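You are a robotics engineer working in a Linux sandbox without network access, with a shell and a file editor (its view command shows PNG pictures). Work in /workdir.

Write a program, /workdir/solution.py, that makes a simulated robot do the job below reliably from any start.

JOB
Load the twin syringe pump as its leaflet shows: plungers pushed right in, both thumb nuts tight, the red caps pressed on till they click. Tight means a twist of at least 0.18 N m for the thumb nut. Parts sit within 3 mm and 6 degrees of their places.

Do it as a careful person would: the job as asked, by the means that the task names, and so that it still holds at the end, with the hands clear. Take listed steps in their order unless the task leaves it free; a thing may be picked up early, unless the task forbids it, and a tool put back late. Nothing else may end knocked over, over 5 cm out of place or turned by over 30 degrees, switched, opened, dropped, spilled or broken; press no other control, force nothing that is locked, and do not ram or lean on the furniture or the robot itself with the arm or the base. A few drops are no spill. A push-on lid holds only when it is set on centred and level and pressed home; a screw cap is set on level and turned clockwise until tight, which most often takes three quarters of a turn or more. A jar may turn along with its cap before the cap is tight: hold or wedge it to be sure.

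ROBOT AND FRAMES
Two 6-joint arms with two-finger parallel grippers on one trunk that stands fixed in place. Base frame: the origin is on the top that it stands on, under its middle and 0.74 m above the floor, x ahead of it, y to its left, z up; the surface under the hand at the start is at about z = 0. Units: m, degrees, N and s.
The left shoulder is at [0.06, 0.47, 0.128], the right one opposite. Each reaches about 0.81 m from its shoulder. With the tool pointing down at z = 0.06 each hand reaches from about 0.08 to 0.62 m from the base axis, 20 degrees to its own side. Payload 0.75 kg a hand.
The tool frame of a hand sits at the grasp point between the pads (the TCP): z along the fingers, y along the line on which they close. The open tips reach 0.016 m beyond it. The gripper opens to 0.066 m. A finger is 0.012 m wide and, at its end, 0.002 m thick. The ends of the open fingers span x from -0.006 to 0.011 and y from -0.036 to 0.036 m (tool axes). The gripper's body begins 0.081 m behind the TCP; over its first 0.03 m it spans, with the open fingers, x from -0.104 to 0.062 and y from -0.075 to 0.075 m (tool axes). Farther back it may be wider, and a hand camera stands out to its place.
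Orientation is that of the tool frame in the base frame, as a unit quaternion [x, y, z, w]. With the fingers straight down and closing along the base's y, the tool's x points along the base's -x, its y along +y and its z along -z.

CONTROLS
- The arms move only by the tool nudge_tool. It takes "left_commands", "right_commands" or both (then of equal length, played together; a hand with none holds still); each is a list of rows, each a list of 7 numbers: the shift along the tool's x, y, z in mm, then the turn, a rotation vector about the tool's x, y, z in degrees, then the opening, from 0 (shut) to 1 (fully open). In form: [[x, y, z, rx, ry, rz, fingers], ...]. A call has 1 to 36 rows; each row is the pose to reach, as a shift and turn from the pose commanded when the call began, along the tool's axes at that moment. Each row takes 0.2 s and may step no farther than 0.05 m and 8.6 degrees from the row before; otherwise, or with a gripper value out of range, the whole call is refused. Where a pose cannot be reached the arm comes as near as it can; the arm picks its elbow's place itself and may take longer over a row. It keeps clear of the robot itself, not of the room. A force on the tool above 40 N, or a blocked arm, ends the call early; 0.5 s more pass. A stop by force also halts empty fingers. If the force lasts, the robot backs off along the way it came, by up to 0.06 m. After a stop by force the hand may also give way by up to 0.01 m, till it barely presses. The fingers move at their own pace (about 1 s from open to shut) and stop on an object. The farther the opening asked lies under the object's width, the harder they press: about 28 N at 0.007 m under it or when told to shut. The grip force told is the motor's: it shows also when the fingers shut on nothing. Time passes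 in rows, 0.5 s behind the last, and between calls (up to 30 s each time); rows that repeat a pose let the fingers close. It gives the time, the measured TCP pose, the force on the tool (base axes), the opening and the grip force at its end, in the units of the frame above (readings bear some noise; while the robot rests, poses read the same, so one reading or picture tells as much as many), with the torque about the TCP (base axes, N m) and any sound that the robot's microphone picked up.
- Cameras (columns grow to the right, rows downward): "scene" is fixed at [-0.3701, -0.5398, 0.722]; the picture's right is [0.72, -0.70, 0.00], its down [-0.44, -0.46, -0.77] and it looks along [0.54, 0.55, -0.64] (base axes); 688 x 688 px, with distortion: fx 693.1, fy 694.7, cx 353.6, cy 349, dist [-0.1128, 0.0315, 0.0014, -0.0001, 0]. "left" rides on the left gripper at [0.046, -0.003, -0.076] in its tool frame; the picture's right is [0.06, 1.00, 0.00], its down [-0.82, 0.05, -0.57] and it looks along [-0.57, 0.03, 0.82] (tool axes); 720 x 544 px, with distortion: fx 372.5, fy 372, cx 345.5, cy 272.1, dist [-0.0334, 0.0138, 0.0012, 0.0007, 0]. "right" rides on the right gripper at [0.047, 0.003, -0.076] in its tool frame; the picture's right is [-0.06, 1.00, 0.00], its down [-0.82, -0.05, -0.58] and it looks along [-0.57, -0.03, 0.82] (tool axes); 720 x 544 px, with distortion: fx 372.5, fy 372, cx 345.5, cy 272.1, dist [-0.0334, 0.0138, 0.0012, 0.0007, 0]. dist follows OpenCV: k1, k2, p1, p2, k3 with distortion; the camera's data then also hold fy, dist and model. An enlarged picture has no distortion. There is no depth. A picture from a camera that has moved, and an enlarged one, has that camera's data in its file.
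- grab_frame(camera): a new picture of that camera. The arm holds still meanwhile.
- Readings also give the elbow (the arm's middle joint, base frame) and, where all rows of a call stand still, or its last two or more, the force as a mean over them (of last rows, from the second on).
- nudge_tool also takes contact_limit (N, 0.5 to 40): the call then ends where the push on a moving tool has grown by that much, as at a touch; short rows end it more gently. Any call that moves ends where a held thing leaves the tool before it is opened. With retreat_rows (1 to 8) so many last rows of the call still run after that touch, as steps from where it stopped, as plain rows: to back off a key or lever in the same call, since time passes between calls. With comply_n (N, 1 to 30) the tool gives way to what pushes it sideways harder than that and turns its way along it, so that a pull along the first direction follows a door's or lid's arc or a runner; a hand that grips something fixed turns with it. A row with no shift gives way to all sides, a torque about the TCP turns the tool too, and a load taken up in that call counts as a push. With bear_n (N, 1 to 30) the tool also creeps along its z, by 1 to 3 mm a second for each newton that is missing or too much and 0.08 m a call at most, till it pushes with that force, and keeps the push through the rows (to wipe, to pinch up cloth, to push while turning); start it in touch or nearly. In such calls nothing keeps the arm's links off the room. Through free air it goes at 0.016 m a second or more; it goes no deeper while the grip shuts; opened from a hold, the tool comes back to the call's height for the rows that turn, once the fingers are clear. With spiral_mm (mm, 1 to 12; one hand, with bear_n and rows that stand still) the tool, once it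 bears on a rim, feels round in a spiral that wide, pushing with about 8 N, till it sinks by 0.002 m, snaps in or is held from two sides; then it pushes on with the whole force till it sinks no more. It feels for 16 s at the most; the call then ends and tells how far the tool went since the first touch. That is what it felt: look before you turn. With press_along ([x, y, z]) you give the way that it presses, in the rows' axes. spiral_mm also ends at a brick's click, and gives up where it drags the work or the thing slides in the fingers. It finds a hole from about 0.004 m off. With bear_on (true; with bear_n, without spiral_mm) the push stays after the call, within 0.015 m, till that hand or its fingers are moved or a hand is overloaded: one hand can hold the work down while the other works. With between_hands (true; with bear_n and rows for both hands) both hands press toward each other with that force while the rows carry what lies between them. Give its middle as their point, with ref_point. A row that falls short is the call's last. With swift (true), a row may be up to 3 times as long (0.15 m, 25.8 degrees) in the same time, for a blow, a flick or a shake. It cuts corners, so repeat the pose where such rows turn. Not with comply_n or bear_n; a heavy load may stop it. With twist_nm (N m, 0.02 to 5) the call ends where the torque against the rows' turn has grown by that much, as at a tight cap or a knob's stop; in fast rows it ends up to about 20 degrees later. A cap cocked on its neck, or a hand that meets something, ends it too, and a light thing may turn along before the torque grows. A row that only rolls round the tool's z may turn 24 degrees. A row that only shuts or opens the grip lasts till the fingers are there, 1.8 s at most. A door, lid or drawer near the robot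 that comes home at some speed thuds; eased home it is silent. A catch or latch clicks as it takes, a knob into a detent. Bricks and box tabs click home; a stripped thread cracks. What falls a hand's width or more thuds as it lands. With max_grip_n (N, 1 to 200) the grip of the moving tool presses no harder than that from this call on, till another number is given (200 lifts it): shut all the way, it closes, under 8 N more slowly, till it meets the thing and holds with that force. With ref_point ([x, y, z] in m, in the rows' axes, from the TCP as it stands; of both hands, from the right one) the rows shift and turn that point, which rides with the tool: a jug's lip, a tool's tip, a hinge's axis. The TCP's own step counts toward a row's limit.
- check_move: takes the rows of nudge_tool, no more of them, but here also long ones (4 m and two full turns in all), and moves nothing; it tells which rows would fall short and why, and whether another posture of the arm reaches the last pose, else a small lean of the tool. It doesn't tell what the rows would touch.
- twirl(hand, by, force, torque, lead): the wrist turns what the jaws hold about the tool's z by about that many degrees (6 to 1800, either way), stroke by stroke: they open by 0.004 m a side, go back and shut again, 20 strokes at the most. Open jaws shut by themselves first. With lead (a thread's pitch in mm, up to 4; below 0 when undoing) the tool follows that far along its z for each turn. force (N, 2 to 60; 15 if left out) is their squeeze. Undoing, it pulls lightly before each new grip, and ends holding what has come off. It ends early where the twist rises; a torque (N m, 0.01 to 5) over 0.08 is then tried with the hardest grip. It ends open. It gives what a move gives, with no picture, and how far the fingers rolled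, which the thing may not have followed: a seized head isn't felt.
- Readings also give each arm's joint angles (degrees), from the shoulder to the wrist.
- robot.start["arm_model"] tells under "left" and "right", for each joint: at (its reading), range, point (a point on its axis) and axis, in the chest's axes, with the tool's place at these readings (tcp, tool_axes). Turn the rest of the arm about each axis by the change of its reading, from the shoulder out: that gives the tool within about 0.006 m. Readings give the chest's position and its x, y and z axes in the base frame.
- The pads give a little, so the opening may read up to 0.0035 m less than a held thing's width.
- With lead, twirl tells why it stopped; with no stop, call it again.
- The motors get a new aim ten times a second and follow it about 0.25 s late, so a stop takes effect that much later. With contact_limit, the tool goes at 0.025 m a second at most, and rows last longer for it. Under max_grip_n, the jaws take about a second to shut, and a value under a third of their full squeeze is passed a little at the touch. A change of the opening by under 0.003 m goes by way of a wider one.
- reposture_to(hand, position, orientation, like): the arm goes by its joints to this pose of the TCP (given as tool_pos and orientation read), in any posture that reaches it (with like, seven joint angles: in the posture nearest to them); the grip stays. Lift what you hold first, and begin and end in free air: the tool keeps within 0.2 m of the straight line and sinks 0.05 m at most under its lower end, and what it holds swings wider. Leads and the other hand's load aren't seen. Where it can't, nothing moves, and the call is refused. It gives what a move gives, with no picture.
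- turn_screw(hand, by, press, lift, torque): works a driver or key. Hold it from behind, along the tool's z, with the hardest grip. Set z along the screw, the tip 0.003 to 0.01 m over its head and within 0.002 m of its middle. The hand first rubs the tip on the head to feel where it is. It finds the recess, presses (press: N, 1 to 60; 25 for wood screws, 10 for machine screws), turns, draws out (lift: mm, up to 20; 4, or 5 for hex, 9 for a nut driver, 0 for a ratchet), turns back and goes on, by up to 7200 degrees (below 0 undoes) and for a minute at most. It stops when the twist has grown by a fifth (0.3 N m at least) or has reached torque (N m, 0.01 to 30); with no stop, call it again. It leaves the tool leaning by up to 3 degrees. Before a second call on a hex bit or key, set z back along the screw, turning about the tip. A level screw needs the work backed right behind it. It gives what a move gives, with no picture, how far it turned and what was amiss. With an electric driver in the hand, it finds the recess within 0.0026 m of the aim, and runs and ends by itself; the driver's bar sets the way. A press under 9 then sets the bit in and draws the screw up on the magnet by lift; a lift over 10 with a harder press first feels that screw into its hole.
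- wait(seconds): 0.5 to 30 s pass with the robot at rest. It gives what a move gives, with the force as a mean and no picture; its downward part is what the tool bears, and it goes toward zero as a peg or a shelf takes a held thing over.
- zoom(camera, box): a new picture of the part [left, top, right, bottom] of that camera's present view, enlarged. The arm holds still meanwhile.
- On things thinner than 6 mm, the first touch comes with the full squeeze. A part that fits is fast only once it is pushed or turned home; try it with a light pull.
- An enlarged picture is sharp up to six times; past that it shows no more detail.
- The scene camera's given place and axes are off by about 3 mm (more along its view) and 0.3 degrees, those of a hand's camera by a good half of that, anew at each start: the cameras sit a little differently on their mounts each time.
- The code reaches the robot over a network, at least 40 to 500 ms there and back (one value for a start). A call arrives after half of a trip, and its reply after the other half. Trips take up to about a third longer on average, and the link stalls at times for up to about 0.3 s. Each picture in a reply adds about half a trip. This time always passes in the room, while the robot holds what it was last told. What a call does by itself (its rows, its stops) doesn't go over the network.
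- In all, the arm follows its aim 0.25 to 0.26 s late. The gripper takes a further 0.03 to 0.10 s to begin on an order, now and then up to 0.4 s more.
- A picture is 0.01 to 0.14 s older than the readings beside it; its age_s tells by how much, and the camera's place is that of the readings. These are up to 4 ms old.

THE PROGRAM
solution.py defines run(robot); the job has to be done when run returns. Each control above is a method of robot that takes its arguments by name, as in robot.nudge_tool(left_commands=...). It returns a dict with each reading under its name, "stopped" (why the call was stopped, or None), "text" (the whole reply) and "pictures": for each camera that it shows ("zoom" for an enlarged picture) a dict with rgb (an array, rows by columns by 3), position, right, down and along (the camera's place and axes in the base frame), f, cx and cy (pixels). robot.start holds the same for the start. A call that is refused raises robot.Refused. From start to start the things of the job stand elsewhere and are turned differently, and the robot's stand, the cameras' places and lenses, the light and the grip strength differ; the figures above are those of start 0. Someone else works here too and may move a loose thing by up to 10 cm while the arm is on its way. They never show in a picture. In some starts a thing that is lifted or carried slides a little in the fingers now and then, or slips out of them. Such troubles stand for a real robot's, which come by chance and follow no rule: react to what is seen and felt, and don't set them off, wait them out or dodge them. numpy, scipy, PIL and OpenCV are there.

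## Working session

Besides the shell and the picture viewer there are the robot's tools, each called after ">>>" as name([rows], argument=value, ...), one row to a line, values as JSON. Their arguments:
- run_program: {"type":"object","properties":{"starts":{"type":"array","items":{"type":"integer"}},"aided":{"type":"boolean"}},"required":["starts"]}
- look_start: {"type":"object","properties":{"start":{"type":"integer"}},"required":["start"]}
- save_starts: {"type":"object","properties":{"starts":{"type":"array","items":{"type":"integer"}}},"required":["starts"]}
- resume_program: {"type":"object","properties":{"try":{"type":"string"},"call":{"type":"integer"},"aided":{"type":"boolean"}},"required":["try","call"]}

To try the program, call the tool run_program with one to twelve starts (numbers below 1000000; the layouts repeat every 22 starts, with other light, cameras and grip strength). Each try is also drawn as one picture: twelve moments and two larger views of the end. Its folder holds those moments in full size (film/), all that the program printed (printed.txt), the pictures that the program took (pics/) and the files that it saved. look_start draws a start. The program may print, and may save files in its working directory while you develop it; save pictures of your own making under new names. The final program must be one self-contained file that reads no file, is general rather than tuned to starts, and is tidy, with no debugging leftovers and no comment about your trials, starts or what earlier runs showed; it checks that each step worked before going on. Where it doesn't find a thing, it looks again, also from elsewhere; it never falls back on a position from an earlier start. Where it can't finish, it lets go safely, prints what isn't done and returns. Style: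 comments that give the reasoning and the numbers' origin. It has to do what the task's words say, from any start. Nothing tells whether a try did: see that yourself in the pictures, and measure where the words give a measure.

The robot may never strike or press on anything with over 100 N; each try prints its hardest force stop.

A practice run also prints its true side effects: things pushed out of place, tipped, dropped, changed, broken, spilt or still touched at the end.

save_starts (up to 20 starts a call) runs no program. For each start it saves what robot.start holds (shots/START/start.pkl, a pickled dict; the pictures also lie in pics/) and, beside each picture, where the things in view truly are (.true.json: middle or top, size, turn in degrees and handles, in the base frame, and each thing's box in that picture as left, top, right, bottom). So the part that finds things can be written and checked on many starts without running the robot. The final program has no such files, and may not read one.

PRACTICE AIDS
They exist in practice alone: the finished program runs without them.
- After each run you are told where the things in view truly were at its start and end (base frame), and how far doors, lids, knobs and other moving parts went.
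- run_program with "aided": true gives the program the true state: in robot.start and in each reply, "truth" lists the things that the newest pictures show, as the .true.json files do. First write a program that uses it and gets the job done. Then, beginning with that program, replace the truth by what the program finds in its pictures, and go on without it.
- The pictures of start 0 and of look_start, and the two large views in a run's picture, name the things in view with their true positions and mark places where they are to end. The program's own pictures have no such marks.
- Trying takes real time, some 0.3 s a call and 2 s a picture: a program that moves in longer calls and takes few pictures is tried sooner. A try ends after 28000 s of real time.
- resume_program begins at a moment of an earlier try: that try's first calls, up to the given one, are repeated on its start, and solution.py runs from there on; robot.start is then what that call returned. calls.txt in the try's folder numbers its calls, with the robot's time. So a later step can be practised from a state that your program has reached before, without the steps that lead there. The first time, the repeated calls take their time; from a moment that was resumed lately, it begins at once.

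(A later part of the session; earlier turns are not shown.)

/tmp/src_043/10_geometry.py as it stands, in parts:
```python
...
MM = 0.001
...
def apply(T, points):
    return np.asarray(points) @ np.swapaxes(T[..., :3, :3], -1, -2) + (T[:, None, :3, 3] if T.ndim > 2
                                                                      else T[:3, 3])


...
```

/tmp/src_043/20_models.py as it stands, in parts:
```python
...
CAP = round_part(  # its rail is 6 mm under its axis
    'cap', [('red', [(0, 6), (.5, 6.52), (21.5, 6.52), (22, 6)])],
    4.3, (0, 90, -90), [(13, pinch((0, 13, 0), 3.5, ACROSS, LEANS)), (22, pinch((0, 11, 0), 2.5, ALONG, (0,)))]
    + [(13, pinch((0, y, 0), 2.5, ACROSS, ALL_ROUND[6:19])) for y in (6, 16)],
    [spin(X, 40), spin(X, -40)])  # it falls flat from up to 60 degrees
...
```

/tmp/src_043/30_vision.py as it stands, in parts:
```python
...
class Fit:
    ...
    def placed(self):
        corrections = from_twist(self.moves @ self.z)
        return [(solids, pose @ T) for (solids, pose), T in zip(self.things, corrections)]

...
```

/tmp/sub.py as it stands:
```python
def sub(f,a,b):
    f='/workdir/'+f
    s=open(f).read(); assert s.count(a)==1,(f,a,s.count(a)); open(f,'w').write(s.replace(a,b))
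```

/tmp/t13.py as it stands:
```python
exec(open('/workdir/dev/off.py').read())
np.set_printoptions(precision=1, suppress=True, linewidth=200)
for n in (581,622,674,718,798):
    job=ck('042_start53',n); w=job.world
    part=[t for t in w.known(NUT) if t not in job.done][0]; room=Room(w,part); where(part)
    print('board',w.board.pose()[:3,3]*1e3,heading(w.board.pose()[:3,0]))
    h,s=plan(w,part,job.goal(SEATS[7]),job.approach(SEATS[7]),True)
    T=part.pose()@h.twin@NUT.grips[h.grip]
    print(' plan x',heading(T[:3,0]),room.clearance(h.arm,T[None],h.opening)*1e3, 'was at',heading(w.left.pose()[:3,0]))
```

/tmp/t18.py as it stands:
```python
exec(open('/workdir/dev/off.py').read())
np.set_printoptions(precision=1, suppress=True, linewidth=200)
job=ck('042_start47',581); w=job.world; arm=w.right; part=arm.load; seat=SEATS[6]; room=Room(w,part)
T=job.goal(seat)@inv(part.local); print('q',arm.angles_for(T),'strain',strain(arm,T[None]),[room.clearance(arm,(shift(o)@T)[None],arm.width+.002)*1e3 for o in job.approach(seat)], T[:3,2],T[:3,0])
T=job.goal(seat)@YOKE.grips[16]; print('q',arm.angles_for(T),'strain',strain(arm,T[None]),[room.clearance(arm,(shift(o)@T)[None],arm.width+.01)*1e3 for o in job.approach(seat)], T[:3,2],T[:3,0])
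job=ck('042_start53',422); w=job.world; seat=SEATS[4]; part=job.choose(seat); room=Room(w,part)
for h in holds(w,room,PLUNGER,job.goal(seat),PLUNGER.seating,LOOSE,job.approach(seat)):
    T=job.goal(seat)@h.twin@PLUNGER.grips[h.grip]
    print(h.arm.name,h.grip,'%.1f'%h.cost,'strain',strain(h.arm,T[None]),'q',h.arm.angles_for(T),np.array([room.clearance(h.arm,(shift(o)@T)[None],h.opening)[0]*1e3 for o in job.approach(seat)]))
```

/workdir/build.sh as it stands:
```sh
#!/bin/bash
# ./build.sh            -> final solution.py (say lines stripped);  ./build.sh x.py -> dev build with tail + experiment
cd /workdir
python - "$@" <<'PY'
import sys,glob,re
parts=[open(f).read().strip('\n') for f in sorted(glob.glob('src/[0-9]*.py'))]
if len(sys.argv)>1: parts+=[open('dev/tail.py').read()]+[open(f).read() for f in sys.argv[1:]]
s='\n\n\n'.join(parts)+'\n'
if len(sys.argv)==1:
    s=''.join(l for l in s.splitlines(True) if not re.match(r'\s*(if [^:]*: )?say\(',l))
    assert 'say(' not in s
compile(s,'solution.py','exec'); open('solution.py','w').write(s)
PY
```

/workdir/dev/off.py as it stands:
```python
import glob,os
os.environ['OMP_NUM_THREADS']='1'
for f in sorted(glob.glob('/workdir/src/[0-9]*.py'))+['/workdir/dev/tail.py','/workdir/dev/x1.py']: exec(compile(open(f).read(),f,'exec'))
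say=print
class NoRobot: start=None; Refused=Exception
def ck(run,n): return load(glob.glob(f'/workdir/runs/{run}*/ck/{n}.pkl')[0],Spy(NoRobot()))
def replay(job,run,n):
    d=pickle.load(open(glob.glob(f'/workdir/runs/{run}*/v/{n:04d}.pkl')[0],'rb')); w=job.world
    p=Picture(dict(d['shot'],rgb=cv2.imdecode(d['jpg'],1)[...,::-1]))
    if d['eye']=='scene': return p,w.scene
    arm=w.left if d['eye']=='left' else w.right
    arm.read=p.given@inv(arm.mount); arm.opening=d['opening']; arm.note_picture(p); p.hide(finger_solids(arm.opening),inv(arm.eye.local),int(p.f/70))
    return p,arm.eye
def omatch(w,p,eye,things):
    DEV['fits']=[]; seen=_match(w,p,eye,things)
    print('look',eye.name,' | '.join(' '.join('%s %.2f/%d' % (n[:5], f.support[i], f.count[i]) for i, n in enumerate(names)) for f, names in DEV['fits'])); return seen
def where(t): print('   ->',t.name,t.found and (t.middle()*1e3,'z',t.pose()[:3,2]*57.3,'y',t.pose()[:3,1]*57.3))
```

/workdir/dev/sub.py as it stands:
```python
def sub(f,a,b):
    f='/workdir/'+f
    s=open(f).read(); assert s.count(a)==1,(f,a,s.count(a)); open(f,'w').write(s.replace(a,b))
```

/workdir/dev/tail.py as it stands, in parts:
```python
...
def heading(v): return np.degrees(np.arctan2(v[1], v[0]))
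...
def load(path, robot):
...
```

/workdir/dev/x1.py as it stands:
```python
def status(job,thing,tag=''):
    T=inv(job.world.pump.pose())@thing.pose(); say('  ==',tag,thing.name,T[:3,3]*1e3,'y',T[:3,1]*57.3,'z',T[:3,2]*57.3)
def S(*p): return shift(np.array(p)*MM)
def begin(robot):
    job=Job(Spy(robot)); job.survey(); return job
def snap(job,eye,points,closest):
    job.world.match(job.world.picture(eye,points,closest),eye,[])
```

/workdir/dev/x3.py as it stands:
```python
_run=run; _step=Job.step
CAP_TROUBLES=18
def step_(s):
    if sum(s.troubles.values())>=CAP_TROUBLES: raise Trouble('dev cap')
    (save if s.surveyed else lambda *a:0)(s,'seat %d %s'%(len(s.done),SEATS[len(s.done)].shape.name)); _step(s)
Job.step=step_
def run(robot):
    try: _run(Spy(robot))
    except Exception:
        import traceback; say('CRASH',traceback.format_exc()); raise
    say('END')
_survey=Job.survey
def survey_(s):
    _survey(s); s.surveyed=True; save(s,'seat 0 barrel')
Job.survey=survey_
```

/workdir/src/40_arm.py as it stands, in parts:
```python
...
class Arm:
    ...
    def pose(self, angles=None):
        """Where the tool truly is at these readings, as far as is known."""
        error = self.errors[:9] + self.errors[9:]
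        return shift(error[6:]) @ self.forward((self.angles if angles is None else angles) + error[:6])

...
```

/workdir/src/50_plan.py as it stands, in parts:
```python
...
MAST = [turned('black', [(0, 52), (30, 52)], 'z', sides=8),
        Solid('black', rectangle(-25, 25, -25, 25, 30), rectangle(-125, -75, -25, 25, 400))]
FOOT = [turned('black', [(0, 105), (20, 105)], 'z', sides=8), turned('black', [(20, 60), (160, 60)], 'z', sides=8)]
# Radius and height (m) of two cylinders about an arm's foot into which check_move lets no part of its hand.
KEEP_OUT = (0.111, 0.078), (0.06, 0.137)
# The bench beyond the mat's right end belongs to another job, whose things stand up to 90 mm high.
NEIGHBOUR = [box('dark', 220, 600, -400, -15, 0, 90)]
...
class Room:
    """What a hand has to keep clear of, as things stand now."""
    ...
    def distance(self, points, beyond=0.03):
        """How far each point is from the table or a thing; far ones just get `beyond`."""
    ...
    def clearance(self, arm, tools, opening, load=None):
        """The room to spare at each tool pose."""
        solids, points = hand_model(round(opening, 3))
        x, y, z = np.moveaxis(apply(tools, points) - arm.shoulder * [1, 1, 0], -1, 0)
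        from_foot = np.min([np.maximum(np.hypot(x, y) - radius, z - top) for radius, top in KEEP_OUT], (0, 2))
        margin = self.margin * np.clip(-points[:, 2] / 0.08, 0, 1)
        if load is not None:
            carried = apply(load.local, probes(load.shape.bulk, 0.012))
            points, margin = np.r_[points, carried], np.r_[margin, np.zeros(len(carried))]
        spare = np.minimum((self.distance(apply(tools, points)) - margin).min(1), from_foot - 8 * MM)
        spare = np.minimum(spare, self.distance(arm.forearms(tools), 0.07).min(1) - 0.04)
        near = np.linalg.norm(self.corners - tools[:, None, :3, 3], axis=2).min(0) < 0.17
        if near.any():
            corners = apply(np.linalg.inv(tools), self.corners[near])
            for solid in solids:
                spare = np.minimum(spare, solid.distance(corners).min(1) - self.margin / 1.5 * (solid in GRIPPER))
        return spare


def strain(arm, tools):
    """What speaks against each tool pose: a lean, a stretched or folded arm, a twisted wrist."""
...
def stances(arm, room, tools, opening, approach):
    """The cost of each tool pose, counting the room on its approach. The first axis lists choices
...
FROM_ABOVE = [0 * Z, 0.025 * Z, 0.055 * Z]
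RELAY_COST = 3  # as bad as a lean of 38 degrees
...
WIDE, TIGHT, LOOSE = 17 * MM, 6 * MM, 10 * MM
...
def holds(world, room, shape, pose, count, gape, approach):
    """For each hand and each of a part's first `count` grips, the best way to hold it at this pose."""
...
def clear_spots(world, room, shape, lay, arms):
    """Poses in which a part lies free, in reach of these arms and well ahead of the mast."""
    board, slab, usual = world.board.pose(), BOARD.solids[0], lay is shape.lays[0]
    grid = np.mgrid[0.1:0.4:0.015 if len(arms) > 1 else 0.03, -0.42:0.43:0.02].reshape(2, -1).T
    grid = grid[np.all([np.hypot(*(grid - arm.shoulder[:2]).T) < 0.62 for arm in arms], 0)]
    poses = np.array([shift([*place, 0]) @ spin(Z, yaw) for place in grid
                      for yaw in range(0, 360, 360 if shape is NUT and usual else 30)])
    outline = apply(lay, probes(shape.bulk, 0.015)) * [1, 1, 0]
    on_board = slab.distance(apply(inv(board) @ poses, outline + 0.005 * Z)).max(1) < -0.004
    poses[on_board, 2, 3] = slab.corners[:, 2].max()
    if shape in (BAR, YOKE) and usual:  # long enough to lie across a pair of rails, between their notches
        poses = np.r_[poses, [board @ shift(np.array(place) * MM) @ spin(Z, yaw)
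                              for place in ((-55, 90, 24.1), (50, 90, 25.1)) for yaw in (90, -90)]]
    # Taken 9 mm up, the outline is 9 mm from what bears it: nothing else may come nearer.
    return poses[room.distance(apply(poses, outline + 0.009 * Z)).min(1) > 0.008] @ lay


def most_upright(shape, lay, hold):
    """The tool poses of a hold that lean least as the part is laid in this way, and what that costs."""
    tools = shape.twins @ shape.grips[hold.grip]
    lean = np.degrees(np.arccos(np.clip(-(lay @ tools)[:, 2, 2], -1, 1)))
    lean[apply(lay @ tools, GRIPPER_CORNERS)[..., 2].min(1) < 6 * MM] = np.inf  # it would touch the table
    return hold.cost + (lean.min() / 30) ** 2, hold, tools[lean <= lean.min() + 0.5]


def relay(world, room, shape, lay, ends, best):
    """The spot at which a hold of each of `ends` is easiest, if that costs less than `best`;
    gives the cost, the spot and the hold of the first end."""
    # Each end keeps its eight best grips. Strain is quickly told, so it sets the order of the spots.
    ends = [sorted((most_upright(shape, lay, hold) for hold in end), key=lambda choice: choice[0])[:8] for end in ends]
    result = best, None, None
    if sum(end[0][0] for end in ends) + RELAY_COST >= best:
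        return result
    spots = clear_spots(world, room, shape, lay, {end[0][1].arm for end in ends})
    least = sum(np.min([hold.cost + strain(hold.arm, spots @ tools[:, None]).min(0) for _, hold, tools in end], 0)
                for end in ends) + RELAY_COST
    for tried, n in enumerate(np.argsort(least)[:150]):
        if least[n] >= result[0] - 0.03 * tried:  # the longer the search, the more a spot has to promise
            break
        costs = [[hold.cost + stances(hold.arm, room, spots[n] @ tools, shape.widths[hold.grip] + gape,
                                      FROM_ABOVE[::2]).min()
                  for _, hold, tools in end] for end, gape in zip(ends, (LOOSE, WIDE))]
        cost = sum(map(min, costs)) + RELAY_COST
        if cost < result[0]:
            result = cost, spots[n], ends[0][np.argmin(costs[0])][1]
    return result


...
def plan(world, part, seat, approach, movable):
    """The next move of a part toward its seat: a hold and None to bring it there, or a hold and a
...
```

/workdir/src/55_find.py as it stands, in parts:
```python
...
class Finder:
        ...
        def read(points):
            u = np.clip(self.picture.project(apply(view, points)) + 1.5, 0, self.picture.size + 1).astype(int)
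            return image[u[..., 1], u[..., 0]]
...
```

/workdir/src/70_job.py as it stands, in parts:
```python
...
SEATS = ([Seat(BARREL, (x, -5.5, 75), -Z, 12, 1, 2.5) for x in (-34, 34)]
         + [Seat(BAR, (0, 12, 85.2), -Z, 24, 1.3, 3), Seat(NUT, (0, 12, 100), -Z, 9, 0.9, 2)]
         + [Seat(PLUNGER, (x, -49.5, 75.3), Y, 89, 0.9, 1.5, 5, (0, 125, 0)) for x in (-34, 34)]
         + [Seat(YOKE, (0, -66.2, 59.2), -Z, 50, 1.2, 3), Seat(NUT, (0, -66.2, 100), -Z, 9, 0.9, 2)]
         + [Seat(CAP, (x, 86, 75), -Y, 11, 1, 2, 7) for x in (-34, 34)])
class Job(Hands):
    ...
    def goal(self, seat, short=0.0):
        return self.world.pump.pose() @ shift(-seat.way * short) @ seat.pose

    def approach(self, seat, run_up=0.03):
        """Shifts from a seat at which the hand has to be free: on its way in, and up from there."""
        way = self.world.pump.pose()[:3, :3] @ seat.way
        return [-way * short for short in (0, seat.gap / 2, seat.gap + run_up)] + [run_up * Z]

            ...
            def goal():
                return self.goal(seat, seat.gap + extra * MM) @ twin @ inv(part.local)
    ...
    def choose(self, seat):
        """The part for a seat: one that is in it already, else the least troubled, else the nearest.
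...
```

```bash
cd /workdir/dev; cat > /tmp/e2.py <<'EOF'
from sub import sub
sub('src/50_plan.py',"""# Radius and height (m) of two cylinders about an arm's foot into which check_move lets no part of its hand.
KEEP_OUT = (0.111, 0.078), (0.06, 0.137)
""","""# Cylinders about those feet into which check_move lets no part of a hand: x, y, radius and height in m.
KEEP_OUT = [(0.06, y, *size) for y in (0.47, -0.47) for size in ((0.111, 0.078), (0.06, 0.137))]
KEEP_OUT += [(0, 0, 0.056, 0.04), (0, 0, 0.036, 0.085)]
""")
sub('src/50_plan.py',"""        x, y, z = np.moveaxis(apply(tools, points) - arm.shoulder * [1, 1, 0], -1, 0)
        from_foot = np.min([np.maximum(np.hypot(x, y) - radius, z - top) for radius, top in KEEP_OUT], (0, 2))
""","""        x, y, z = np.moveaxis(apply(tools, points), -1, 0)
        from_feet = np.min([np.maximum(np.hypot(x - x0, y - y0) - radius, z - top).min(1)
                            for x0, y0, radius, top in KEEP_OUT], 0)
""")
sub('src/50_plan.py',"from_foot - 8 * MM","from_feet - 8 * MM")
sub('src/50_plan.py',"""    grid = grid[np.all([np.hypot(*(grid - arm.shoulder[:2]).T) < 0.62 for arm in arms], 0)]
""","""    grid = grid[np.all([np.hypot(*(grid - arm.shoulder[:2]).T) < 0.62 for arm in arms], 0) & (np.hypot(*grid.T) > 0.12)]
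""")
EOF
PYTHONPATH=. python /tmp/e2.py
cat > /tmp/t20.py <<'EOF'
exec(open('/workdir/dev/off.py').read())
np.set_printoptions(precision=1, suppress=True, linewidth=200)
L=pickle.load(open('/tmp/lim.pkl','rb'))
job=ck('042_start53',581); w=job.world
for a in w.arms: a.errors[:]=0
room=Room(w); room.placed=room.placed[:1]; room.corners=np.concatenate([s.corners for s in MAST])
_d=room.distance
def d(points,beyond=.03):
    flat=points.reshape(-1,3); return np.minimum(np.min([s.distance(flat) for s in MAST],0),beyond).reshape(points.shape[:-1])
room.distance=d
c=np.array([room.clearance(w.left if T[1,3]>0 else w.right,T[None],.043)[0]*1e3 for T in L])
print(np.percentile(c,[0,10,25,50,75,90,97,100])); print(np.sort(c)[-15:])
EOF
python /tmp/t20.py; python /tmp/t13.py; python /tmp/t18.py | head -3
```

```text
[-32.1 -23.9 -19.  -13.7  -9.9  -6.1  -3.9   6.4]
[-4.6 -4.3 -4.2 -4.  -3.8 -3.8 -3.7 -3.5 -3.2 -2.5 -2.2 -2.1 -0.5  1.4  6.4]
   -> thumb nut (array([101.5, -19.8,   7.5]), 'z', array([ 0. , -0. , 57.3]), 'y', array([-57.2,   3.8,   0. ]))
board [ 164.9 -200.8    0.2] 0.05935885743814993
plan thumb nut cost 1.4 left grip 0 gape 17 False
 plan x 26.15277262285649 [-0.1] was at -179.67890939264797
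   -> thumb nut (array([101.9, -18.9,   8.1]), 'z', array([-0. , -0.4, 57.3]), 'y', array([-57.2,   2.4,   0. ]))
board [ 165.2 -201.7    0.1] 0.1340484365210559
plan thumb nut cost 0.6 left grip 0 gape 17 False
 plan x 27.574667644092564 [1.8] was at 28.424617388849246
   -> thumb nut (array([101.4, -18.6,   7.5]), 'z', array([-0. , -0.2, 57.3]), 'y', array([-31. ,  48.2,   0.2]))
board [ 165.2 -201.5    0. ] 0.3442954876465477
plan thumb nut cost 0.7 left grip 0 gape 17 False
 plan x 32.78657524746051 [1.5] was at 18.551922185550712
   -> thumb nut (array([101.6, -18.1,   7.5]), 'z', array([ 0. , -0.3, 57.3]), 'y', array([ 14.6, -55.4,  -0.3]))
board [ 165.6 -201.8    0. ] 0.3766208277637919
plan thumb nut cost 0.6 left grip 0 gape 17 False
 plan x 29.743050365663233 [1.6] was at 29.432581688718376
   -> thumb nut (array([102.6, -17.9,   7.9]), 'z', array([-0.1, -0.2, 57.3]), 'y', array([ 38.6, -42.3,  -0.1]))
board [ 166.  -202.6   -0.1] 0.21033589015186616
plan thumb nut cost 0.6 left grip 0 gape 17 False
 plan x 27.37517527247866 [1.9] was at 27.266952724179912
q [  76.9   41.5   51.4    3.6   87.1 -105. ] strain [1.2] [array([6.1]), array([12.3]), array([24.]), array([12.3])] [ 0. -0. -1.] [1. 0. 0.]
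q [  76.9   41.1   52.3    3.8   86.3 -105.1] strain [1.2] [array([9.8]), array([16.]), array([24.]), array([16.])] [ 0.  0. -1.] [1. 0. 0.]
left 0 2.7 strain [1.6] q [ -75.3    5.   111.4   -4.8   54.2 -160.4] [ 4.8 -0.  24.  15.9]
```

```bash
cd /workdir/dev; grep -h "plan " ../runs/042_*/log.txt | awk '{$1=""; print}' | cut -c1-130 | sort | head -150; ls ../runs/042_start44/ck
```

```text
 plan barrel cost 0.0 left grip 16 gape 17 False
 plan barrel cost 0.1 left grip 16 gape 17 False
 plan barrel cost 0.4 left grip 17 gape 17 False
 plan barrel cost 0.4 left grip 17 gape 17 False
 plan barrel cost 0.5 left grip 17 gape 17 False
 plan barrel cost 0.5 left grip 17 gape 17 False
 plan barrel cost 0.5 left grip 17 gape 17 False
 plan barrel cost 0.5 left grip 17 gape 17 False
 plan barrel cost 0.5 left grip 17 gape 17 False
 plan barrel cost 0.6 left grip 17 gape 17 False
 plan barrel cost 0.6 left grip 17 gape 17 False
 plan barrel cost 0.6 left grip 17 gape 17 False
 plan barrel cost 0.7 left grip 17 gape 17 False
 plan barrel cost 0.7 left grip 17 gape 17 False
 plan barrel cost 1.2 left grip 18 gape 17 False
 plan barrel cost 1.2 left grip 18 gape 17 False
 plan barrel cost 2.5 left grip 6 gape 17 False
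 plan cap cost 0.1 left grip 16 gape 17 False
 plan cap cost 0.2 left grip 16 gape 17 False
 plan cap cost 0.3 left grip 16 gape 17 False
 plan cap cost 0.5 left grip 16 gape 17 False
 plan cap cost 0.5 left grip 16 gape 17 False
 plan cap cost 0.5 left grip 16 gape 17 False
 plan cap cost 0.6 left grip 16 gape 17 False
 plan cap cost 0.8 left grip 16 gape 17 False
 plan cap cost 0.9 left grip 16 gape 17 False
 plan cap cost 1.3 left grip 15 gape 17 False
 plan cap cost 1.3 left grip 17 gape 17 False
 plan cap cost 3.0 left grip 17 gape 17 False
 plan cap cost 3.9 right grip 5 gape 17 [325. -11. 6. 0. 0. 1.]
 plan cap cost 4.0 right grip 5 gape 17 [325. -11. 6. 0. 0. 1.]
 plan cap cost 4.1 right grip 5 gape 17 [280. -31. 6. 0. 0. 1.]
 plan cap cost 4.1 right grip 6 gape 17 [100. -51. 6. 0. 0. 1.]
 plan cap cost 4.1 right grip 6 gape 17 [100. -51. 6. 0. 0. 1.]
 plan cap cost 4.3 right grip 5 gape 17 [280. -31. 6. 0. 0. 1.]
 plan cap cost 4.5 right grip 5 gape 17 [295. -31. 6. 0. 0. 1.]
 plan cap cost 4.6 right grip 5 gape 17 [295. -31. 6. 0. 0. 1.]
 plan cap cost 4.7 right grip 5 gape 17 [280. -31. 6. 0. 0. 1.]
 plan cap cost 5.1 right grip 5 gape 17 [280. -31. 6. 0. 0. 1.]
 plan clamp bar cost 0.2 left grip 16 gape 17 False
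 plan clamp bar cost 0.4 left grip 16 gape 17 False
 plan clamp bar cost 0.4 left grip 16 gape 17 False
 plan clamp bar cost 0.8 left grip 17 gape 17 False
 plan clamp bar cost 0.8 left grip 6 gape 17 False
 plan clamp bar cost 0.9 left grip 17 gape 17 False
 plan clamp bar cost 1.1 left grip 17 gape 17 False
 plan clamp bar cost 1.2 left grip 17 gape 17 False
 plan clamp bar cost 3.5 right grip 5 gape 17 [114.3 -6.7 24.1 -0. 0. 1. ]
 plan clamp bar cost 4.2 right grip 15 gape 17 [ 138.7 -105.6 24.1 0. 0. 1. ]
 plan clamp bar cost 4.3 right grip 16 gape 17 [310. 0. 0. 0. 0. 1.]
 plan clamp bar cost 4.5 right grip 5 gape 17 [ 103.7 -116.9 24. 0. -0. 1. ]
 plan clamp bar cost 4.6 right grip 5 gape 17 [295. -20. 0. 0. 0. 1.]
 plan clamp bar cost 4.7 right grip 5 gape 17 [ 103. -115.6 24. -0. 0. 1. ]
 plan clamp bar cost 6.6 right grip 5 gape 17 [100. -40. 0. 0. 0. 1.]
 plan clamp bar cost 9.3 right grip 47 gape 6 [ 106.1 -114.1 24.1 0. -0. 1. ]
 plan plunger cost 1.4 right grip 2 gape 17 False
 plan plunger cost 1.4 right grip 2 gape 17 False
 plan plunger cost 1.5 right grip 2 gape 17 False
 plan plunger cost 1.5 right grip 2 gape 17 False
 plan plunger cost 1.5 right grip 2 gape 17 False
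 plan plunger cost 1.7 right grip 2 gape 17 False
 plan plunger cost 1.7 right grip 2 gape 17 False
 plan plunger cost 1.8 right grip 2 gape 17 False
 plan plunger cost 1.8 right grip 2 gape 17 False
 plan plunger cost 1.9 right grip 2 gape 17 False
 plan plunger cost 1.9 right grip 2 gape 17 False
 plan plunger cost 2.0 right grip 2 gape 17 False
 plan plunger cost 2.0 right grip 2 gape 17 False
 plan plunger cost 2.4 right grip 2 gape 17 False
 plan plunger cost 3.7 left grip 1 gape 17 False
 plan plunger cost 3.8 left grip 1 gape 17 False
 plan plunger cost 3.9 left grip 1 gape 17 False
 plan thumb nut cost 0.0 left grip 0 gape 17 False
 plan thumb nut cost 0.0 left grip 0 gape 17 False
 plan thumb nut cost 0.0 left grip 0 gape 17 False
 plan thumb nut cost 0.0 left grip 0 gape 17 False
 plan thumb nut cost 0.1 left grip 0 gape 17 False
 plan thumb nut cost 0.1 left grip 0 gape 17 False
 plan thumb nut cost 0.1 left grip 0 gape 17 False
 plan thumb nut cost 0.1 left grip 0 gape 17 False
 plan thumb nut cost 0.1 left grip 0 gape 17 False
 plan thumb nut cost 0.2 left grip 0 gape 17 False
 plan thumb nut cost 0.2 left grip 0 gape 17 False
 plan thumb nut cost 0.3 left grip 0 gape 17 False
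 plan thumb nut cost 0.4 left grip 0 gape 17 False
 plan thumb nut cost 0.5 left grip 0 gape 17 False
 plan thumb nut cost 0.6 left grip 0 gape 17 False
 plan thumb nut cost 0.8 right grip 0 gape 17 False
 plan thumb nut cost 0.8 right grip 0 gape 17 False
 plan thumb nut cost 0.8 right grip 0 gape 17 False
 plan thumb nut cost 0.8 right grip 0 gape 17 False
 plan thumb nut cost 0.9 left grip 0 gape 17 False
 plan thumb nut cost 1.4 left grip 0 gape 17 False
 plan thumb nut cost 1.7 left grip 0 gape 17 False
 plan thumb nut cost 2.1 right grip 0 gape 17 False
 plan thumb nut cost 3.2 right grip 0 gape 17 [310. 0. 0. 0. 0. 1.]
 plan thumb nut cost 3.2 right grip 0 gape 17 [310. 0. 0. 0. 0. 1.]
 plan thumb nut cost 3.3 right grip 0 gape 17 [100. -20. 0. 0. 0. 1.]
 plan thumb nut cost 3.3 right grip 0 gape 17 [265. -20. 0. 0. 0. 1.]
 plan thumb nut cost 3.3 right grip 0 gape 17 [310. 0. 0. 0. 0. 1.]
 plan thumb nut cost 3.5 right grip 0 gape 17 [280. 0. 0. 0. 0. 1.]
 plan thumb nut cost 3.9 right grip 0 gape 17 [265. -20. 0. 0. 0. 1.]
 plan thumb nut cost 4.2 right grip 0 gape 17 [130. -40. 0. 0. 0. 1.]
 plan thumb nut cost 4.2 right grip 0 gape 17 [310. 0. 0. 0. 0. 1.]
 plan thumb nut cost 4.3 right grip 0 gape 17 [310. 0. 0. 0. 0. 1.]
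 plan thumb nut cost 5.3 right grip 0 gape 17 False
 plan thumb nut cost 8.0 right grip 27 gape 6 [280. -20. 0. 0. 0. 1.]
 plan yoke cost 0.2 left grip 5 gape 17 False
 plan yoke cost 1.2 right grip 15 gape 17 False
 plan yoke cost 1.3 right grip 15 gape 17 False
 plan yoke cost 1.3 right grip 6 gape 17 False
 plan yoke cost 1.3 right grip 6 gape 17 False
 plan yoke cost 1.6 right grip 6 gape 17 False
 plan yoke cost 1.7 right grip 14 gape 17 False
 plan yoke cost 2.1 right grip 15 gape 17 False
 plan yoke cost 3.2 right grip 16 gape 17 False
 plan yoke cost 4.9 right grip 16 gape 17 [107.6 -7.8 23.5 0. 0. 1. ]
 plan yoke cost 5.5 right grip 7 gape 17 False
 plan yoke cost 8.2 right grip 433 gape 6 [ 230.7 -108.2 25. -0. -0. 1. ]
121.pkl
195.pkl
31.pkl
387.pkl
437.pkl
494.pkl
550.pkl
709.pkl
71.pkl
762.pkl
start
```

```bash
cd /workdir/dev; cat > /tmp/e3.py <<'EOF'
from sub import sub
sub('src/50_plan.py',"""            break
        costs = [[hold.cost""","""            break
        # The second hand gets 3 mm more room a side: the part may come to lie that far off.
        costs = [[hold.cost""")
sub('src/50_plan.py',"zip(ends, (LOOSE, WIDE))]","zip(ends, (LOOSE, WIDE + 6 * MM))]")
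EOF
PYTHONPATH=. python /tmp/e3.py
cat > /tmp/t21.py <<'EOF'
exec(open('/workdir/dev/off.py').read())
np.set_printoptions(precision=1, suppress=True, linewidth=200)
import sys,time
for r in sys.argv[1:]:
    d=glob.glob(f'/workdir/runs/{r}')[0]; log=open(d+'/log.txt').read().split('\n')
    for n in sorted(int(f[:-4]) for f in os.listdir(d+'/ck') if f.endswith('pkl')):
        job=ck(r,n); w=job.world
        if job.troubled or any(a.load for a in w.arms): continue
        seat=SEATS[len(job.done)]; part=job.choose(seat)
        if not part.found: continue
        old=[l for l in log if l.startswith('[%d] plan'%n)]
        out=[]; say=lambda *a: out.append(' '.join(map(str,a))); t=time.time()
        try: plan(w,part,job.goal(seat),job.approach(seat),True)
        except Trouble as e: out.append(str(e))
        o=old[0].split(' ',1)[1] if old else ''
        if not out or o!=out[0]: print(r,n,'%.1fs'%(time.time()-t),'\n   old',o,'\n   new',out and out[0],flush=True)
EOF
(python /tmp/t21.py 042_start44 042_start46 042_start47 042_start49 > /tmp/o1.txt 2>&1 &) ; python /tmp/t21.py 042_start50 042_start51 042_start52 042_start53; sleep 5; cat /tmp/o1.txt
```

```text
042_start50 103 2.8s 
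   old plan clamp bar cost 6.6 right grip 5 gape 17 [100. -40.   0.   0.   0.   1.] 
   new plan clamp bar cost 5.3 right grip 5 gape 17 [ 118.3 -131.2   23.9    0.     0.     1. ]
042_start50 665 1.1s 
   old plan cap cost 4.1 right grip 6 gape 17 [100. -51.   6.   0.   0.   1.] 
   new plan cap cost 4.1 right grip 6 gape 17 [130. -51.   6.   0.   0.   1.]
042_start50 726 1.2s 
   old plan cap cost 4.1 right grip 6 gape 17 [100. -51.   6.   0.   0.   1.] 
   new plan cap cost 4.1 right grip 6 gape 17 [130. -51.   6.   0.   0.   1.]
042_start51 217 0.3s 
   old plan thumb nut cost 3.3 right grip 0 gape 17 [265. -20.   0.   0.   0.   1.] 
   new plan thumb nut cost 3.5 right grip 0 gape 17 [265. -20.   0.   0.   0.   1.]
042_start51 774 1.2s 
   old plan cap cost 4.1 right grip 5 gape 17 [280. -31.   6.   0.   0.   1.] 
   new plan cap cost 4.5 right grip 5 gape 17 [280. -31.   6.   0.   0.   1.]
042_start51 831 1.7s 
   old plan cap cost 4.3 right grip 5 gape 17 [280. -31.   6.   0.   0.   1.] 
   new plan cap cost 5.4 right grip 5 gape 17 [280. -31.   6.   0.   0.   1.]
042_start53 106 1.3s 
   old plan clamp bar cost 4.3 right grip 16 gape 17 [310.   0.   0.   0.   0.   1.] 
   new plan clamp bar cost 4.4 right grip 16 gape 17 [310.   0.   0.   0.   0.   1.]
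042_start53 172 0.3s 
   old plan thumb nut cost 3.3 right grip 0 gape 17 [100. -20.   0.   0.   0.   1.] 
   new plan thumb nut cost 3.3 right grip 0 gape 17 [310.   0.   0.   0.   0.   1.]
042_start44 709 2.3s 
   old plan cap cost 4.7 right grip 5 gape 17 [280. -31.   6.   0.   0.   1.] 
   new plan cap cost 4.5 right grip 5 gape 17 [ 100.  -131.    15.7    0.     0.     1. ]
042_start44 762 2.4s 
   old plan cap cost 5.1 right grip 5 gape 17 [280. -31.   6.   0.   0.   1.] 
   new plan cap cost 6.5 right grip 6 gape 17 [265. -31.   6.   0.   0.   1.]
042_start46 175 0.2s 
   old plan thumb nut cost 4.3 right grip 0 gape 17 [310.   0.   0.   0.   0.   1.] 
   new plan thumb nut cost 4.1 right grip 0 gape 17 [310.   0.   0.   0.   0.   1.]
042_start46 719 1.2s 
   old plan cap cost 4.5 right grip 5 gape 17 [295. -31.   6.   0.   0.   1.] 
   new plan cap cost 4.1 right grip 5 gape 17 [304.5  -9.5   6.    0.    0.    1. ]
042_start46 781 1.2s 
   old plan cap cost 4.6 right grip 5 gape 17 [295. -31.   6.   0.   0.   1.] 
   new plan cap cost 4.0 right grip 5 gape 17 [304.5  -9.5   6.    0.    0.    1. ]
042_start47 114 1.5s 
   old plan clamp bar cost 4.6 right grip 5 gape 17 [295. -20.   0.   0.   0.   1.] 
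   new plan clamp bar cost 4.9 right grip 15 gape 17 [310. -20.   0.   0.   0.   1.]
042_start49 63 1.0s 
   old plan barrel cost 0.1 left grip 16 gape 17 False 
   new plan barrel cost 6.3 left grip 16 gape 6 False
042_start49 105 0.5s 
   old plan clamp bar cost 3.5 right grip 5 gape 17 [114.3  -6.7  24.1  -0.    0.    1. ] 
   new plan clamp bar cost 3.5 right grip 5 gape 17 [114.3  -6.7  24.1   0.   -0.    1. ]
042_start49 541 0.5s 
   old plan yoke cost 4.9 right grip 16 gape 17 [107.6  -7.8  23.5   0.    0.    1. ] 
   new plan yoke cost 4.9 right grip 16 gape 17 [212.6  -8.   24.8   0.    0.    1. ]
```

```bash
cd /workdir/dev; cat > /tmp/e4.py <<'EOF'
from sub import sub
sub('src/50_plan.py',"""# Cylinders about those feet into which check_move lets no part of a hand: x, y, radius and height in m.
KEEP_OUT = [(0.06, y, *size) for y in (0.47, -0.47) for size in ((0.111, 0.078), (0.06, 0.137))]
KEEP_OUT += [(0, 0, 0.056, 0.04), (0, 0, 0.036, 0.085)]
""","""# Radius and height (m) of two cylinders about an arm's foot into which check_move lets no part of its hand.
KEEP_OUT = (0.111, 0.078), (0.06, 0.137)
""")
sub('src/50_plan.py',"""        x, y, z = np.moveaxis(apply(tools, points), -1, 0)
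        from_feet = np.min([np.maximum(np.hypot(x - x0, y - y0) - radius, z - top).min(1)
                            for x0, y0, radius, top in KEEP_OUT], 0)
""","""        x, y, z = np.moveaxis(apply(tools, points) - arm.shoulder * [1, 1, 0], -1, 0)
        from_foot = np.min([np.maximum(np.hypot(x, y) - radius, z - top) for radius, top in KEEP_OUT], (0, 2))
""")
sub('src/50_plan.py',"from_feet - 8 * MM","from_foot - 8 * MM")
EOF
PYTHONPATH=. python /tmp/e4.py
cat > /tmp/t22.py <<'EOF'
exec(open('/workdir/dev/off.py').read())
np.set_printoptions(precision=1, suppress=True, linewidth=200)
_st=stances
for r,n in (('042_start44',762),('042_start51',831)):
    job=ck(r,n); w=job.world; seat=SEATS[len(job.done)]; part=job.choose(seat); room=Room(w,part); where(part); print(w.board.pose()[:3,3]*1e3)
    shape=CAP; gives=holds(w,room,shape,job.goal(seat),shape.seating,LOOSE,job.approach(seat)); takes=holds(w,room,shape,part.pose(),shape.seating,WIDE,FROM_ABOVE)
    lay=shape.lays[0]; ends=[takes,gives]
    ends = [sorted((most_upright(shape, lay, hold) for hold in end), key=lambda choice: choice[0])[:8] for end in ends]
    spots = clear_spots(w, room, shape, lay, {end[0][1].arm for end in ends})
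    least = sum(np.min([hold.cost + strain(hold.arm, spots @ tools[:, None]).min(0) for _, hold, tools in end], 0) for end in ends) + RELAY_COST
    for tried, n in enumerate(np.argsort(least)[:100]):
        costs = [[hold.cost + stances(hold.arm, room, spots[n] @ tools, shape.widths[hold.grip] + gape, FROM_ABOVE[::2]).min() for _, hold, tools in end] for end, gape in zip(ends, (LOOSE, WIDE+.006))]
        if tried%4==0 or sum(map(min,costs))+3<least[n]+.8: print(tried,apply(spots[n],CAP.middle)*1e3,'%.0f'%heading(spots[n][:3,1]),'%.2f'%least[n],np.array(list(map(min,costs))),'%.2f'%(sum(map(min,costs))+3))
EOF
python /tmp/t22.py
```

```text
   -> cap (array([  78.8, -226.5,   28.1]), 'z', array([ 0.2,  0.1, 57.3]), 'y', array([-0.5, 57.3, -0.1]))
[ 159.3 -206.2    0.3]
0 [265.   0.   6.] 90 3.66 [inf inf] inf
4 [295.   0.   6.] 90 3.68 [inf inf] inf
8 [250. -20.   6.] 60 3.76 [inf inf] inf
12 [265. -20.   6.] 60 3.77 [inf inf] inf
16 [280.  20.   6.] 120 3.78 [inf inf] inf
20 [295.   0.   6.] 60 3.79 [inf inf] inf
24 [280. -20.   6.] 120 3.81 [inf 0.9] inf
28 [310.  20.   6.] 90 3.90 [inf inf] inf
32 [265.  40.   6.] 120 3.94 [inf inf] inf
36 [280.  40.   6.] 90 4.05 [inf inf] inf
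40 [250. -20.   6.] 30 4.07 [inf inf] inf
44 [280.   0.   6.] 150 4.09 [inf inf] inf
48 [280.  40.   6.] 120 4.10 [inf inf] inf
52 [280. -20.   6.] 30 4.12 [inf inf] inf
56 [280. -20.   6.] 150 4.13 [inf inf] inf
60 [310.  40.   6.] 90 4.17 [inf inf] inf
64 [265.  40.   6.] 150 4.20 [3.9 inf] inf
68 [265.  60.   6.] 60 4.25 [inf inf] inf
72 [280.  60.   6.] 60 4.28 [inf inf] inf
75 [ 100.  -120.    15.7] 90 4.33 [0.6 0.9] 4.58
76 [265.  60.   6.] 120 4.34 [inf inf] inf
79 [ 115.  -120.    15.7] 90 4.39 [0.7 1. ] 4.65
80 [310.  40.   6.] 120 4.40 [inf inf] inf
84 [ 130.  -120.    15.7] 90 4.46 [0.7 1.1] 4.75
88 [280.  40.   6.] 30 4.49 [inf inf] inf
92 [295.  40.   6.] 150 4.55 [inf inf] inf
96 [160. -20.   6.] 180 4.56 [inf inf] inf
   -> cap (array([  76. , -224.7,   28.4]), 'z', array([ 0.2,  0.4, 57.3]), 'y', array([-0.1, 57.3, -0.4]))
[ 158.9 -204.6   -0. ]
0 [265.   0.   6.] 90 3.49 [inf inf] inf
4 [295.   0.   6.] 90 3.51 [inf inf] inf
8 [295. -20.   6.] 90 3.59 [inf inf] inf
12 [265. -20.   6.] 60 3.60 [inf inf] inf
16 [280.   0.   6.] 120 3.61 [inf inf] inf
20 [295.   0.   6.] 120 3.62 [inf inf] inf
24 [280.  20.   6.] 60 3.64 [inf inf] inf
28 [265.  40.   6.] 90 3.72 [inf inf] inf
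32 [310.  20.   6.] 90 3.75 [inf inf] inf
36 [265.  40.   6.] 60 3.85 [inf inf] inf
40 [265.  20.   6.] 150 3.90 [inf inf] inf
44 [265.   0.   6.] 150 3.91 [2.1 3.8] 8.95
48 [265. -20.   6.] 150 3.92 [1.5 1.4] 5.85
52 [280. -20.   6.] 30 3.93 [inf inf] inf
56 [280.  40.   6.] 120 3.95 [inf inf] inf
60 [280.  20.   6.] 30 3.96 [inf inf] inf
64 [295. -20.   6.] 30 4.00 [inf 1.3] inf
68 [295.  20.   6.] 30 4.04 [inf inf] inf
72 [ 100.  -120.    15.7] 90 4.06 [0.4 0.8] 4.22
76 [ 115.  -120.    15.7] 90 4.11 [0.4 0.8] 4.28
80 [ 130.  -120.    15.7] 90 4.18 [0.4 0.9] 4.36
84 [235.  -60.   15.7] 150 4.22 [1.2 1.9] 6.13
88 [100. 120.   6.] 90 4.25 [inf inf] inf
89 [ 145.  -120.    15.7] 90 4.27 [0.5 1. ] 4.46
92 [ 100.  -120.    15.7] 120 4.33 [0.5 1. ] 4.49
95 [ 115.  -120.    15.7] 120 4.37 [0.5 1. ] 4.53
96 [115.  -60.   15.7] -0 4.37 [1.4 inf] inf
```

```bash
cd /workdir/dev; PYTHONPATH=. python -c "
from sub import sub
sub('src/50_plan.py','result[0] - 0.03 * tried','result[0] - 0.01 * tried')"
(python /tmp/t21.py 042_start44 042_start46 042_start47 042_start49 > /tmp/o1.txt 2>&1 &) ; python /tmp/t21.py 042_start50 042_start51 042_start52 042_start53; sleep 8; cat /tmp/o1.txt
```

```text
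042_start50 103 2.2s 
   old plan clamp bar cost 6.6 right grip 5 gape 17 [100. -40.   0.   0.   0.   1.] 
   new plan clamp bar cost 5.3 right grip 5 gape 17 [ 118.3 -131.2   23.9    0.     0.     1. ]
042_start50 162 0.3s 
   old plan thumb nut cost 4.2 right grip 0 gape 17 [130. -40.   0.   0.   0.   1.] 
   new plan thumb nut cost 4.2 right grip 0 gape 17 [115. -40.   0.   0.   0.   1.]
042_start50 665 1.3s 
   old plan cap cost 4.1 right grip 6 gape 17 [100. -51.   6.   0.   0.   1.] 
   new plan cap cost 4.1 right grip 6 gape 17 [115. -51.   6.   0.   0.   1.]
042_start50 726 1.4s 
   old plan cap cost 4.1 right grip 6 gape 17 [100. -51.   6.   0.   0.   1.] 
   new plan cap cost 4.1 right grip 6 gape 17 [115. -51.   6.   0.   0.   1.]
042_start51 217 0.3s 
   old plan thumb nut cost 3.3 right grip 0 gape 17 [265. -20.   0.   0.   0.   1.] 
   new plan thumb nut cost 3.5 right grip 0 gape 17 [265. -20.   0.   0.   0.   1.]
042_start51 774 1.8s 
   old plan cap cost 4.1 right grip 5 gape 17 [280. -31.   6.   0.   0.   1.] 
   new plan cap cost 4.5 right grip 5 gape 17 [280. -31.   6.   0.   0.   1.]
042_start51 831 2.1s 
   old plan cap cost 4.3 right grip 5 gape 17 [280. -31.   6.   0.   0.   1.] 
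   new plan cap cost 4.2 right grip 5 gape 17 [ 100.  -131.    15.7    0.     0.     1. ]
042_start53 106 2.2s 
   old plan clamp bar cost 4.3 right grip 16 gape 17 [310.   0.   0.   0.   0.   1.] 
   new plan clamp bar cost 4.4 right grip 16 gape 17 [310.   0.   0.   0.   0.   1.]
042_start53 172 0.3s 
   old plan thumb nut cost 3.3 right grip 0 gape 17 [100. -20.   0.   0.   0.   1.] 
   new plan thumb nut cost 3.3 right grip 0 gape 17 [310.   0.   0.   0.   0.   1.]
042_start44 709 1.9s 
   old plan cap cost 4.7 right grip 5 gape 17 [280. -31.   6.   0.   0.   1.] 
   new plan cap cost 4.5 right grip 5 gape 17 [ 100.  -131.    15.7    0.     0.     1. ]
042_start44 762 2.1s 
   old plan cap cost 5.1 right grip 5 gape 17 [280. -31.   6.   0.   0.   1.] 
   new plan cap cost 4.6 right grip 5 gape 17 [ 100.  -131.    15.7    0.     0.     1. ]
042_start46 175 0.3s 
   old plan thumb nut cost 4.3 right grip 0 gape 17 [310.   0.   0.   0.   0.   1.] 
   new plan thumb nut cost 4.1 right grip 0 gape 17 [310.   0.   0.   0.   0.   1.]
042_start46 719 1.2s 
   old plan cap cost 4.5 right grip 5 gape 17 [295. -31.   6.   0.   0.   1.] 
   new plan cap cost 4.1 right grip 5 gape 17 [304.5  -9.5   6.    0.    0.    1. ]
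042_start46 781 1.2s 
   old plan cap cost 4.6 right grip 5 gape 17 [295. -31.   6.   0.   0.   1.] 
   new plan cap cost 4.0 right grip 5 gape 17 [304.5  -9.5   6.    0.    0.    1. ]
042_start47 114 1.7s 
   old plan clamp bar cost 4.6 right grip 5 gape 17 [295. -20.   0.   0.   0.   1.] 
   new plan clamp bar cost 4.0 right grip 5 gape 17 [ 117.3 -108.6   23.9    0.     0.     1. ]
042_start49 105 0.5s 
   old plan clamp bar cost 3.5 right grip 5 gape 17 [114.3  -6.7  24.1  -0.    0.    1. ] 
   new plan clamp bar cost 3.5 right grip 5 gape 17 [114.3  -6.7  24.1   0.   -0.    1. ]
```

```bash
cd /workdir/dev; cat /tmp/t3.py; (timeout 560 python /tmp/t3.py 'range(0,6)' '[2,3]' > /tmp/o2.txt 2>&1 &); timeout 560 python /tmp/t3.py 'range(6,11)' '[2,3]' 2>&1 | tail -40; sleep 20; tail -40 /tmp/o2.txt
```

```text
exec(open('/workdir/dev/lib.py').read()); from sv import *
World.left=property(lambda s:s.arms[0]); World.right=property(lambda s:s.arms[1]); heading=lambda v:np.degrees(np.arctan2(v[1],v[0]))
V=len(sys.argv)>3
say=(lambda *a:print(*a)) if V else (lambda *a:None)
P=pickle.load(open('/workdir/dev/poses.pkl','rb')); ims=[]
for S in eval(sys.argv[1]):
    r=Replay(S); w=World(r)
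    for k in eval(sys.argv[2]):
        p,eye=shot(w,k); t=time.time()
        w.match(p,eye,[]); F=Finder(w,p,eye); txt=''
        for th in w.things:
            if th.found or (k==2 and th.shape not in FIXTURES): continue
            if F.find(th):
                c=[(np.linalg.norm(apply(T,th.shape.middle)-th.middle())*1e3,min(apart(T@tw,th.pose())[1] for tw in getattr(th.shape,'twins',[np.eye(4)]))) for n,T in P[S] if n==th.name] or [(0,0)]
                txt+=' %s %.0f/%.0f'%((th.name[:5],)+min(c))
            else: txt+=' %s MISSING'%th.name[:5]
        print(S,k,txt,'%.0fs'%(time.time()-t))
        ims.append(draw(w.fit(p,eye,w.known())[0]))
        if V: ims.append((np.array([PAINTS[n] for n in TELLING]+[(0,0,0)])[F.labels]*255).astype(np.uint8))
sheet(ims,4 if len(ims)>4 else 2,'/tmp/a.png',.6 if len(ims)>4 else .9)
6 2  pump 1/0 board 13/1 leafl 0/0 1s
6 3  barre 6/1 barre 6/1 plung 5/0 plung 5/0 clamp 5/1 yoke MISSING cap 6/176 cap 6/178 thumb 7/4 thumb 10/3 4s
7 2  pump 1/0 board 2/0 leafl 0/0 1s
7 3  barre 4/0 barre 4/1 plung 4/2 plung 4/2 clamp 4/1 yoke 4/0 cap 4/3 cap 4/5 thumb 4/5 thumb 4/1 3s
8 2  pump 5/0 board 7/0 leafl 0/0 1s
8 3  barre 7/1 barre 7/1 plung 6/2 plung 6/0 clamp 7/1 yoke 7/1 cap 6/1 cap 6/178 thumb 6/6 thumb 6/27 4s
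9 2  pump 3/0 board 3/0 leafl 0/0 1s
9 3  barre 5/0 barre 5/0 plung 6/1 plung 5/1 clamp 4/0 yoke 5/0 cap 5/2 cap 5/180 thumb 5/2 thumb 5/1 4s
10 2  pump 3/0 board 7/0 leafl 0/0 2s
10 3  barre 7/0 barre 7/1 plung 6/0 plung 6/1 clamp 4/1 yoke 5/0 cap 6/176 cap 6/176 thumb 5/0 thumb 5/6 3s
0 2  pump 2/0 board 13/0 leafl 0/0 2s
0 3  barre 9/0 barre 8/1 plung 9/0 plung 9/0 clamp 9/1 yoke 11/0 cap 9/179 cap 9/174 thumb 10/3 thumb 11/2 3s
1 2  pump 3/0 board 2/0 leafl 0/0 1s
1 3  barre 7/0 barre 7/0 plung 7/1 plung 7/1 clamp 7/0 yoke 6/1 cap 7/1 cap 7/2 thumb 7/5 thumb 7/5 4s
2 2  pump 6/0 board 4/0 leafl 0/0 1s
2 3  barre 7/1 barre 8/1 plung 8/1 plung 7/1 clamp 6/0 yoke 7/0 cap 6/174 cap 6/2 thumb 6/4 thumb 7/5 3s
3 2  pump 8/0 board 9/0 leafl 0/0 1s
3 3  barre 11/0 barre 12/0 plung 11/1 plung 12/1 clamp 11/1 yoke 11/1 cap 11/176 cap 11/177 thumb 11/3 thumb 11/3 4s
4 2  pump 3/0 board 8/0 leafl 0/0 2s
4 3  barre 5/0 barre 5/1 plung 4/0 plung 4/1 clamp 4/8 yoke 2/1 cap 3/176 cap 3/2 thumb 3/6 thumb MISSING 4s
5 2  pump 3/0 board 2/0 leafl 0/0 1s
5 3  barre 6/1 barre 6/0 plung 5/1 plung 5/1 clamp 4/1 yoke 4/1 cap 4/179 cap 4/179 thumb 4/7 thumb 4/3 3s
```

```bash
cd /workdir; ./build.sh && python dev/unused.py; awk 'length>120' solution.py; ./build.sh dev/x1.py dev/x3.py; cp -r src /tmp/src_044
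```

```text
undefined []
```

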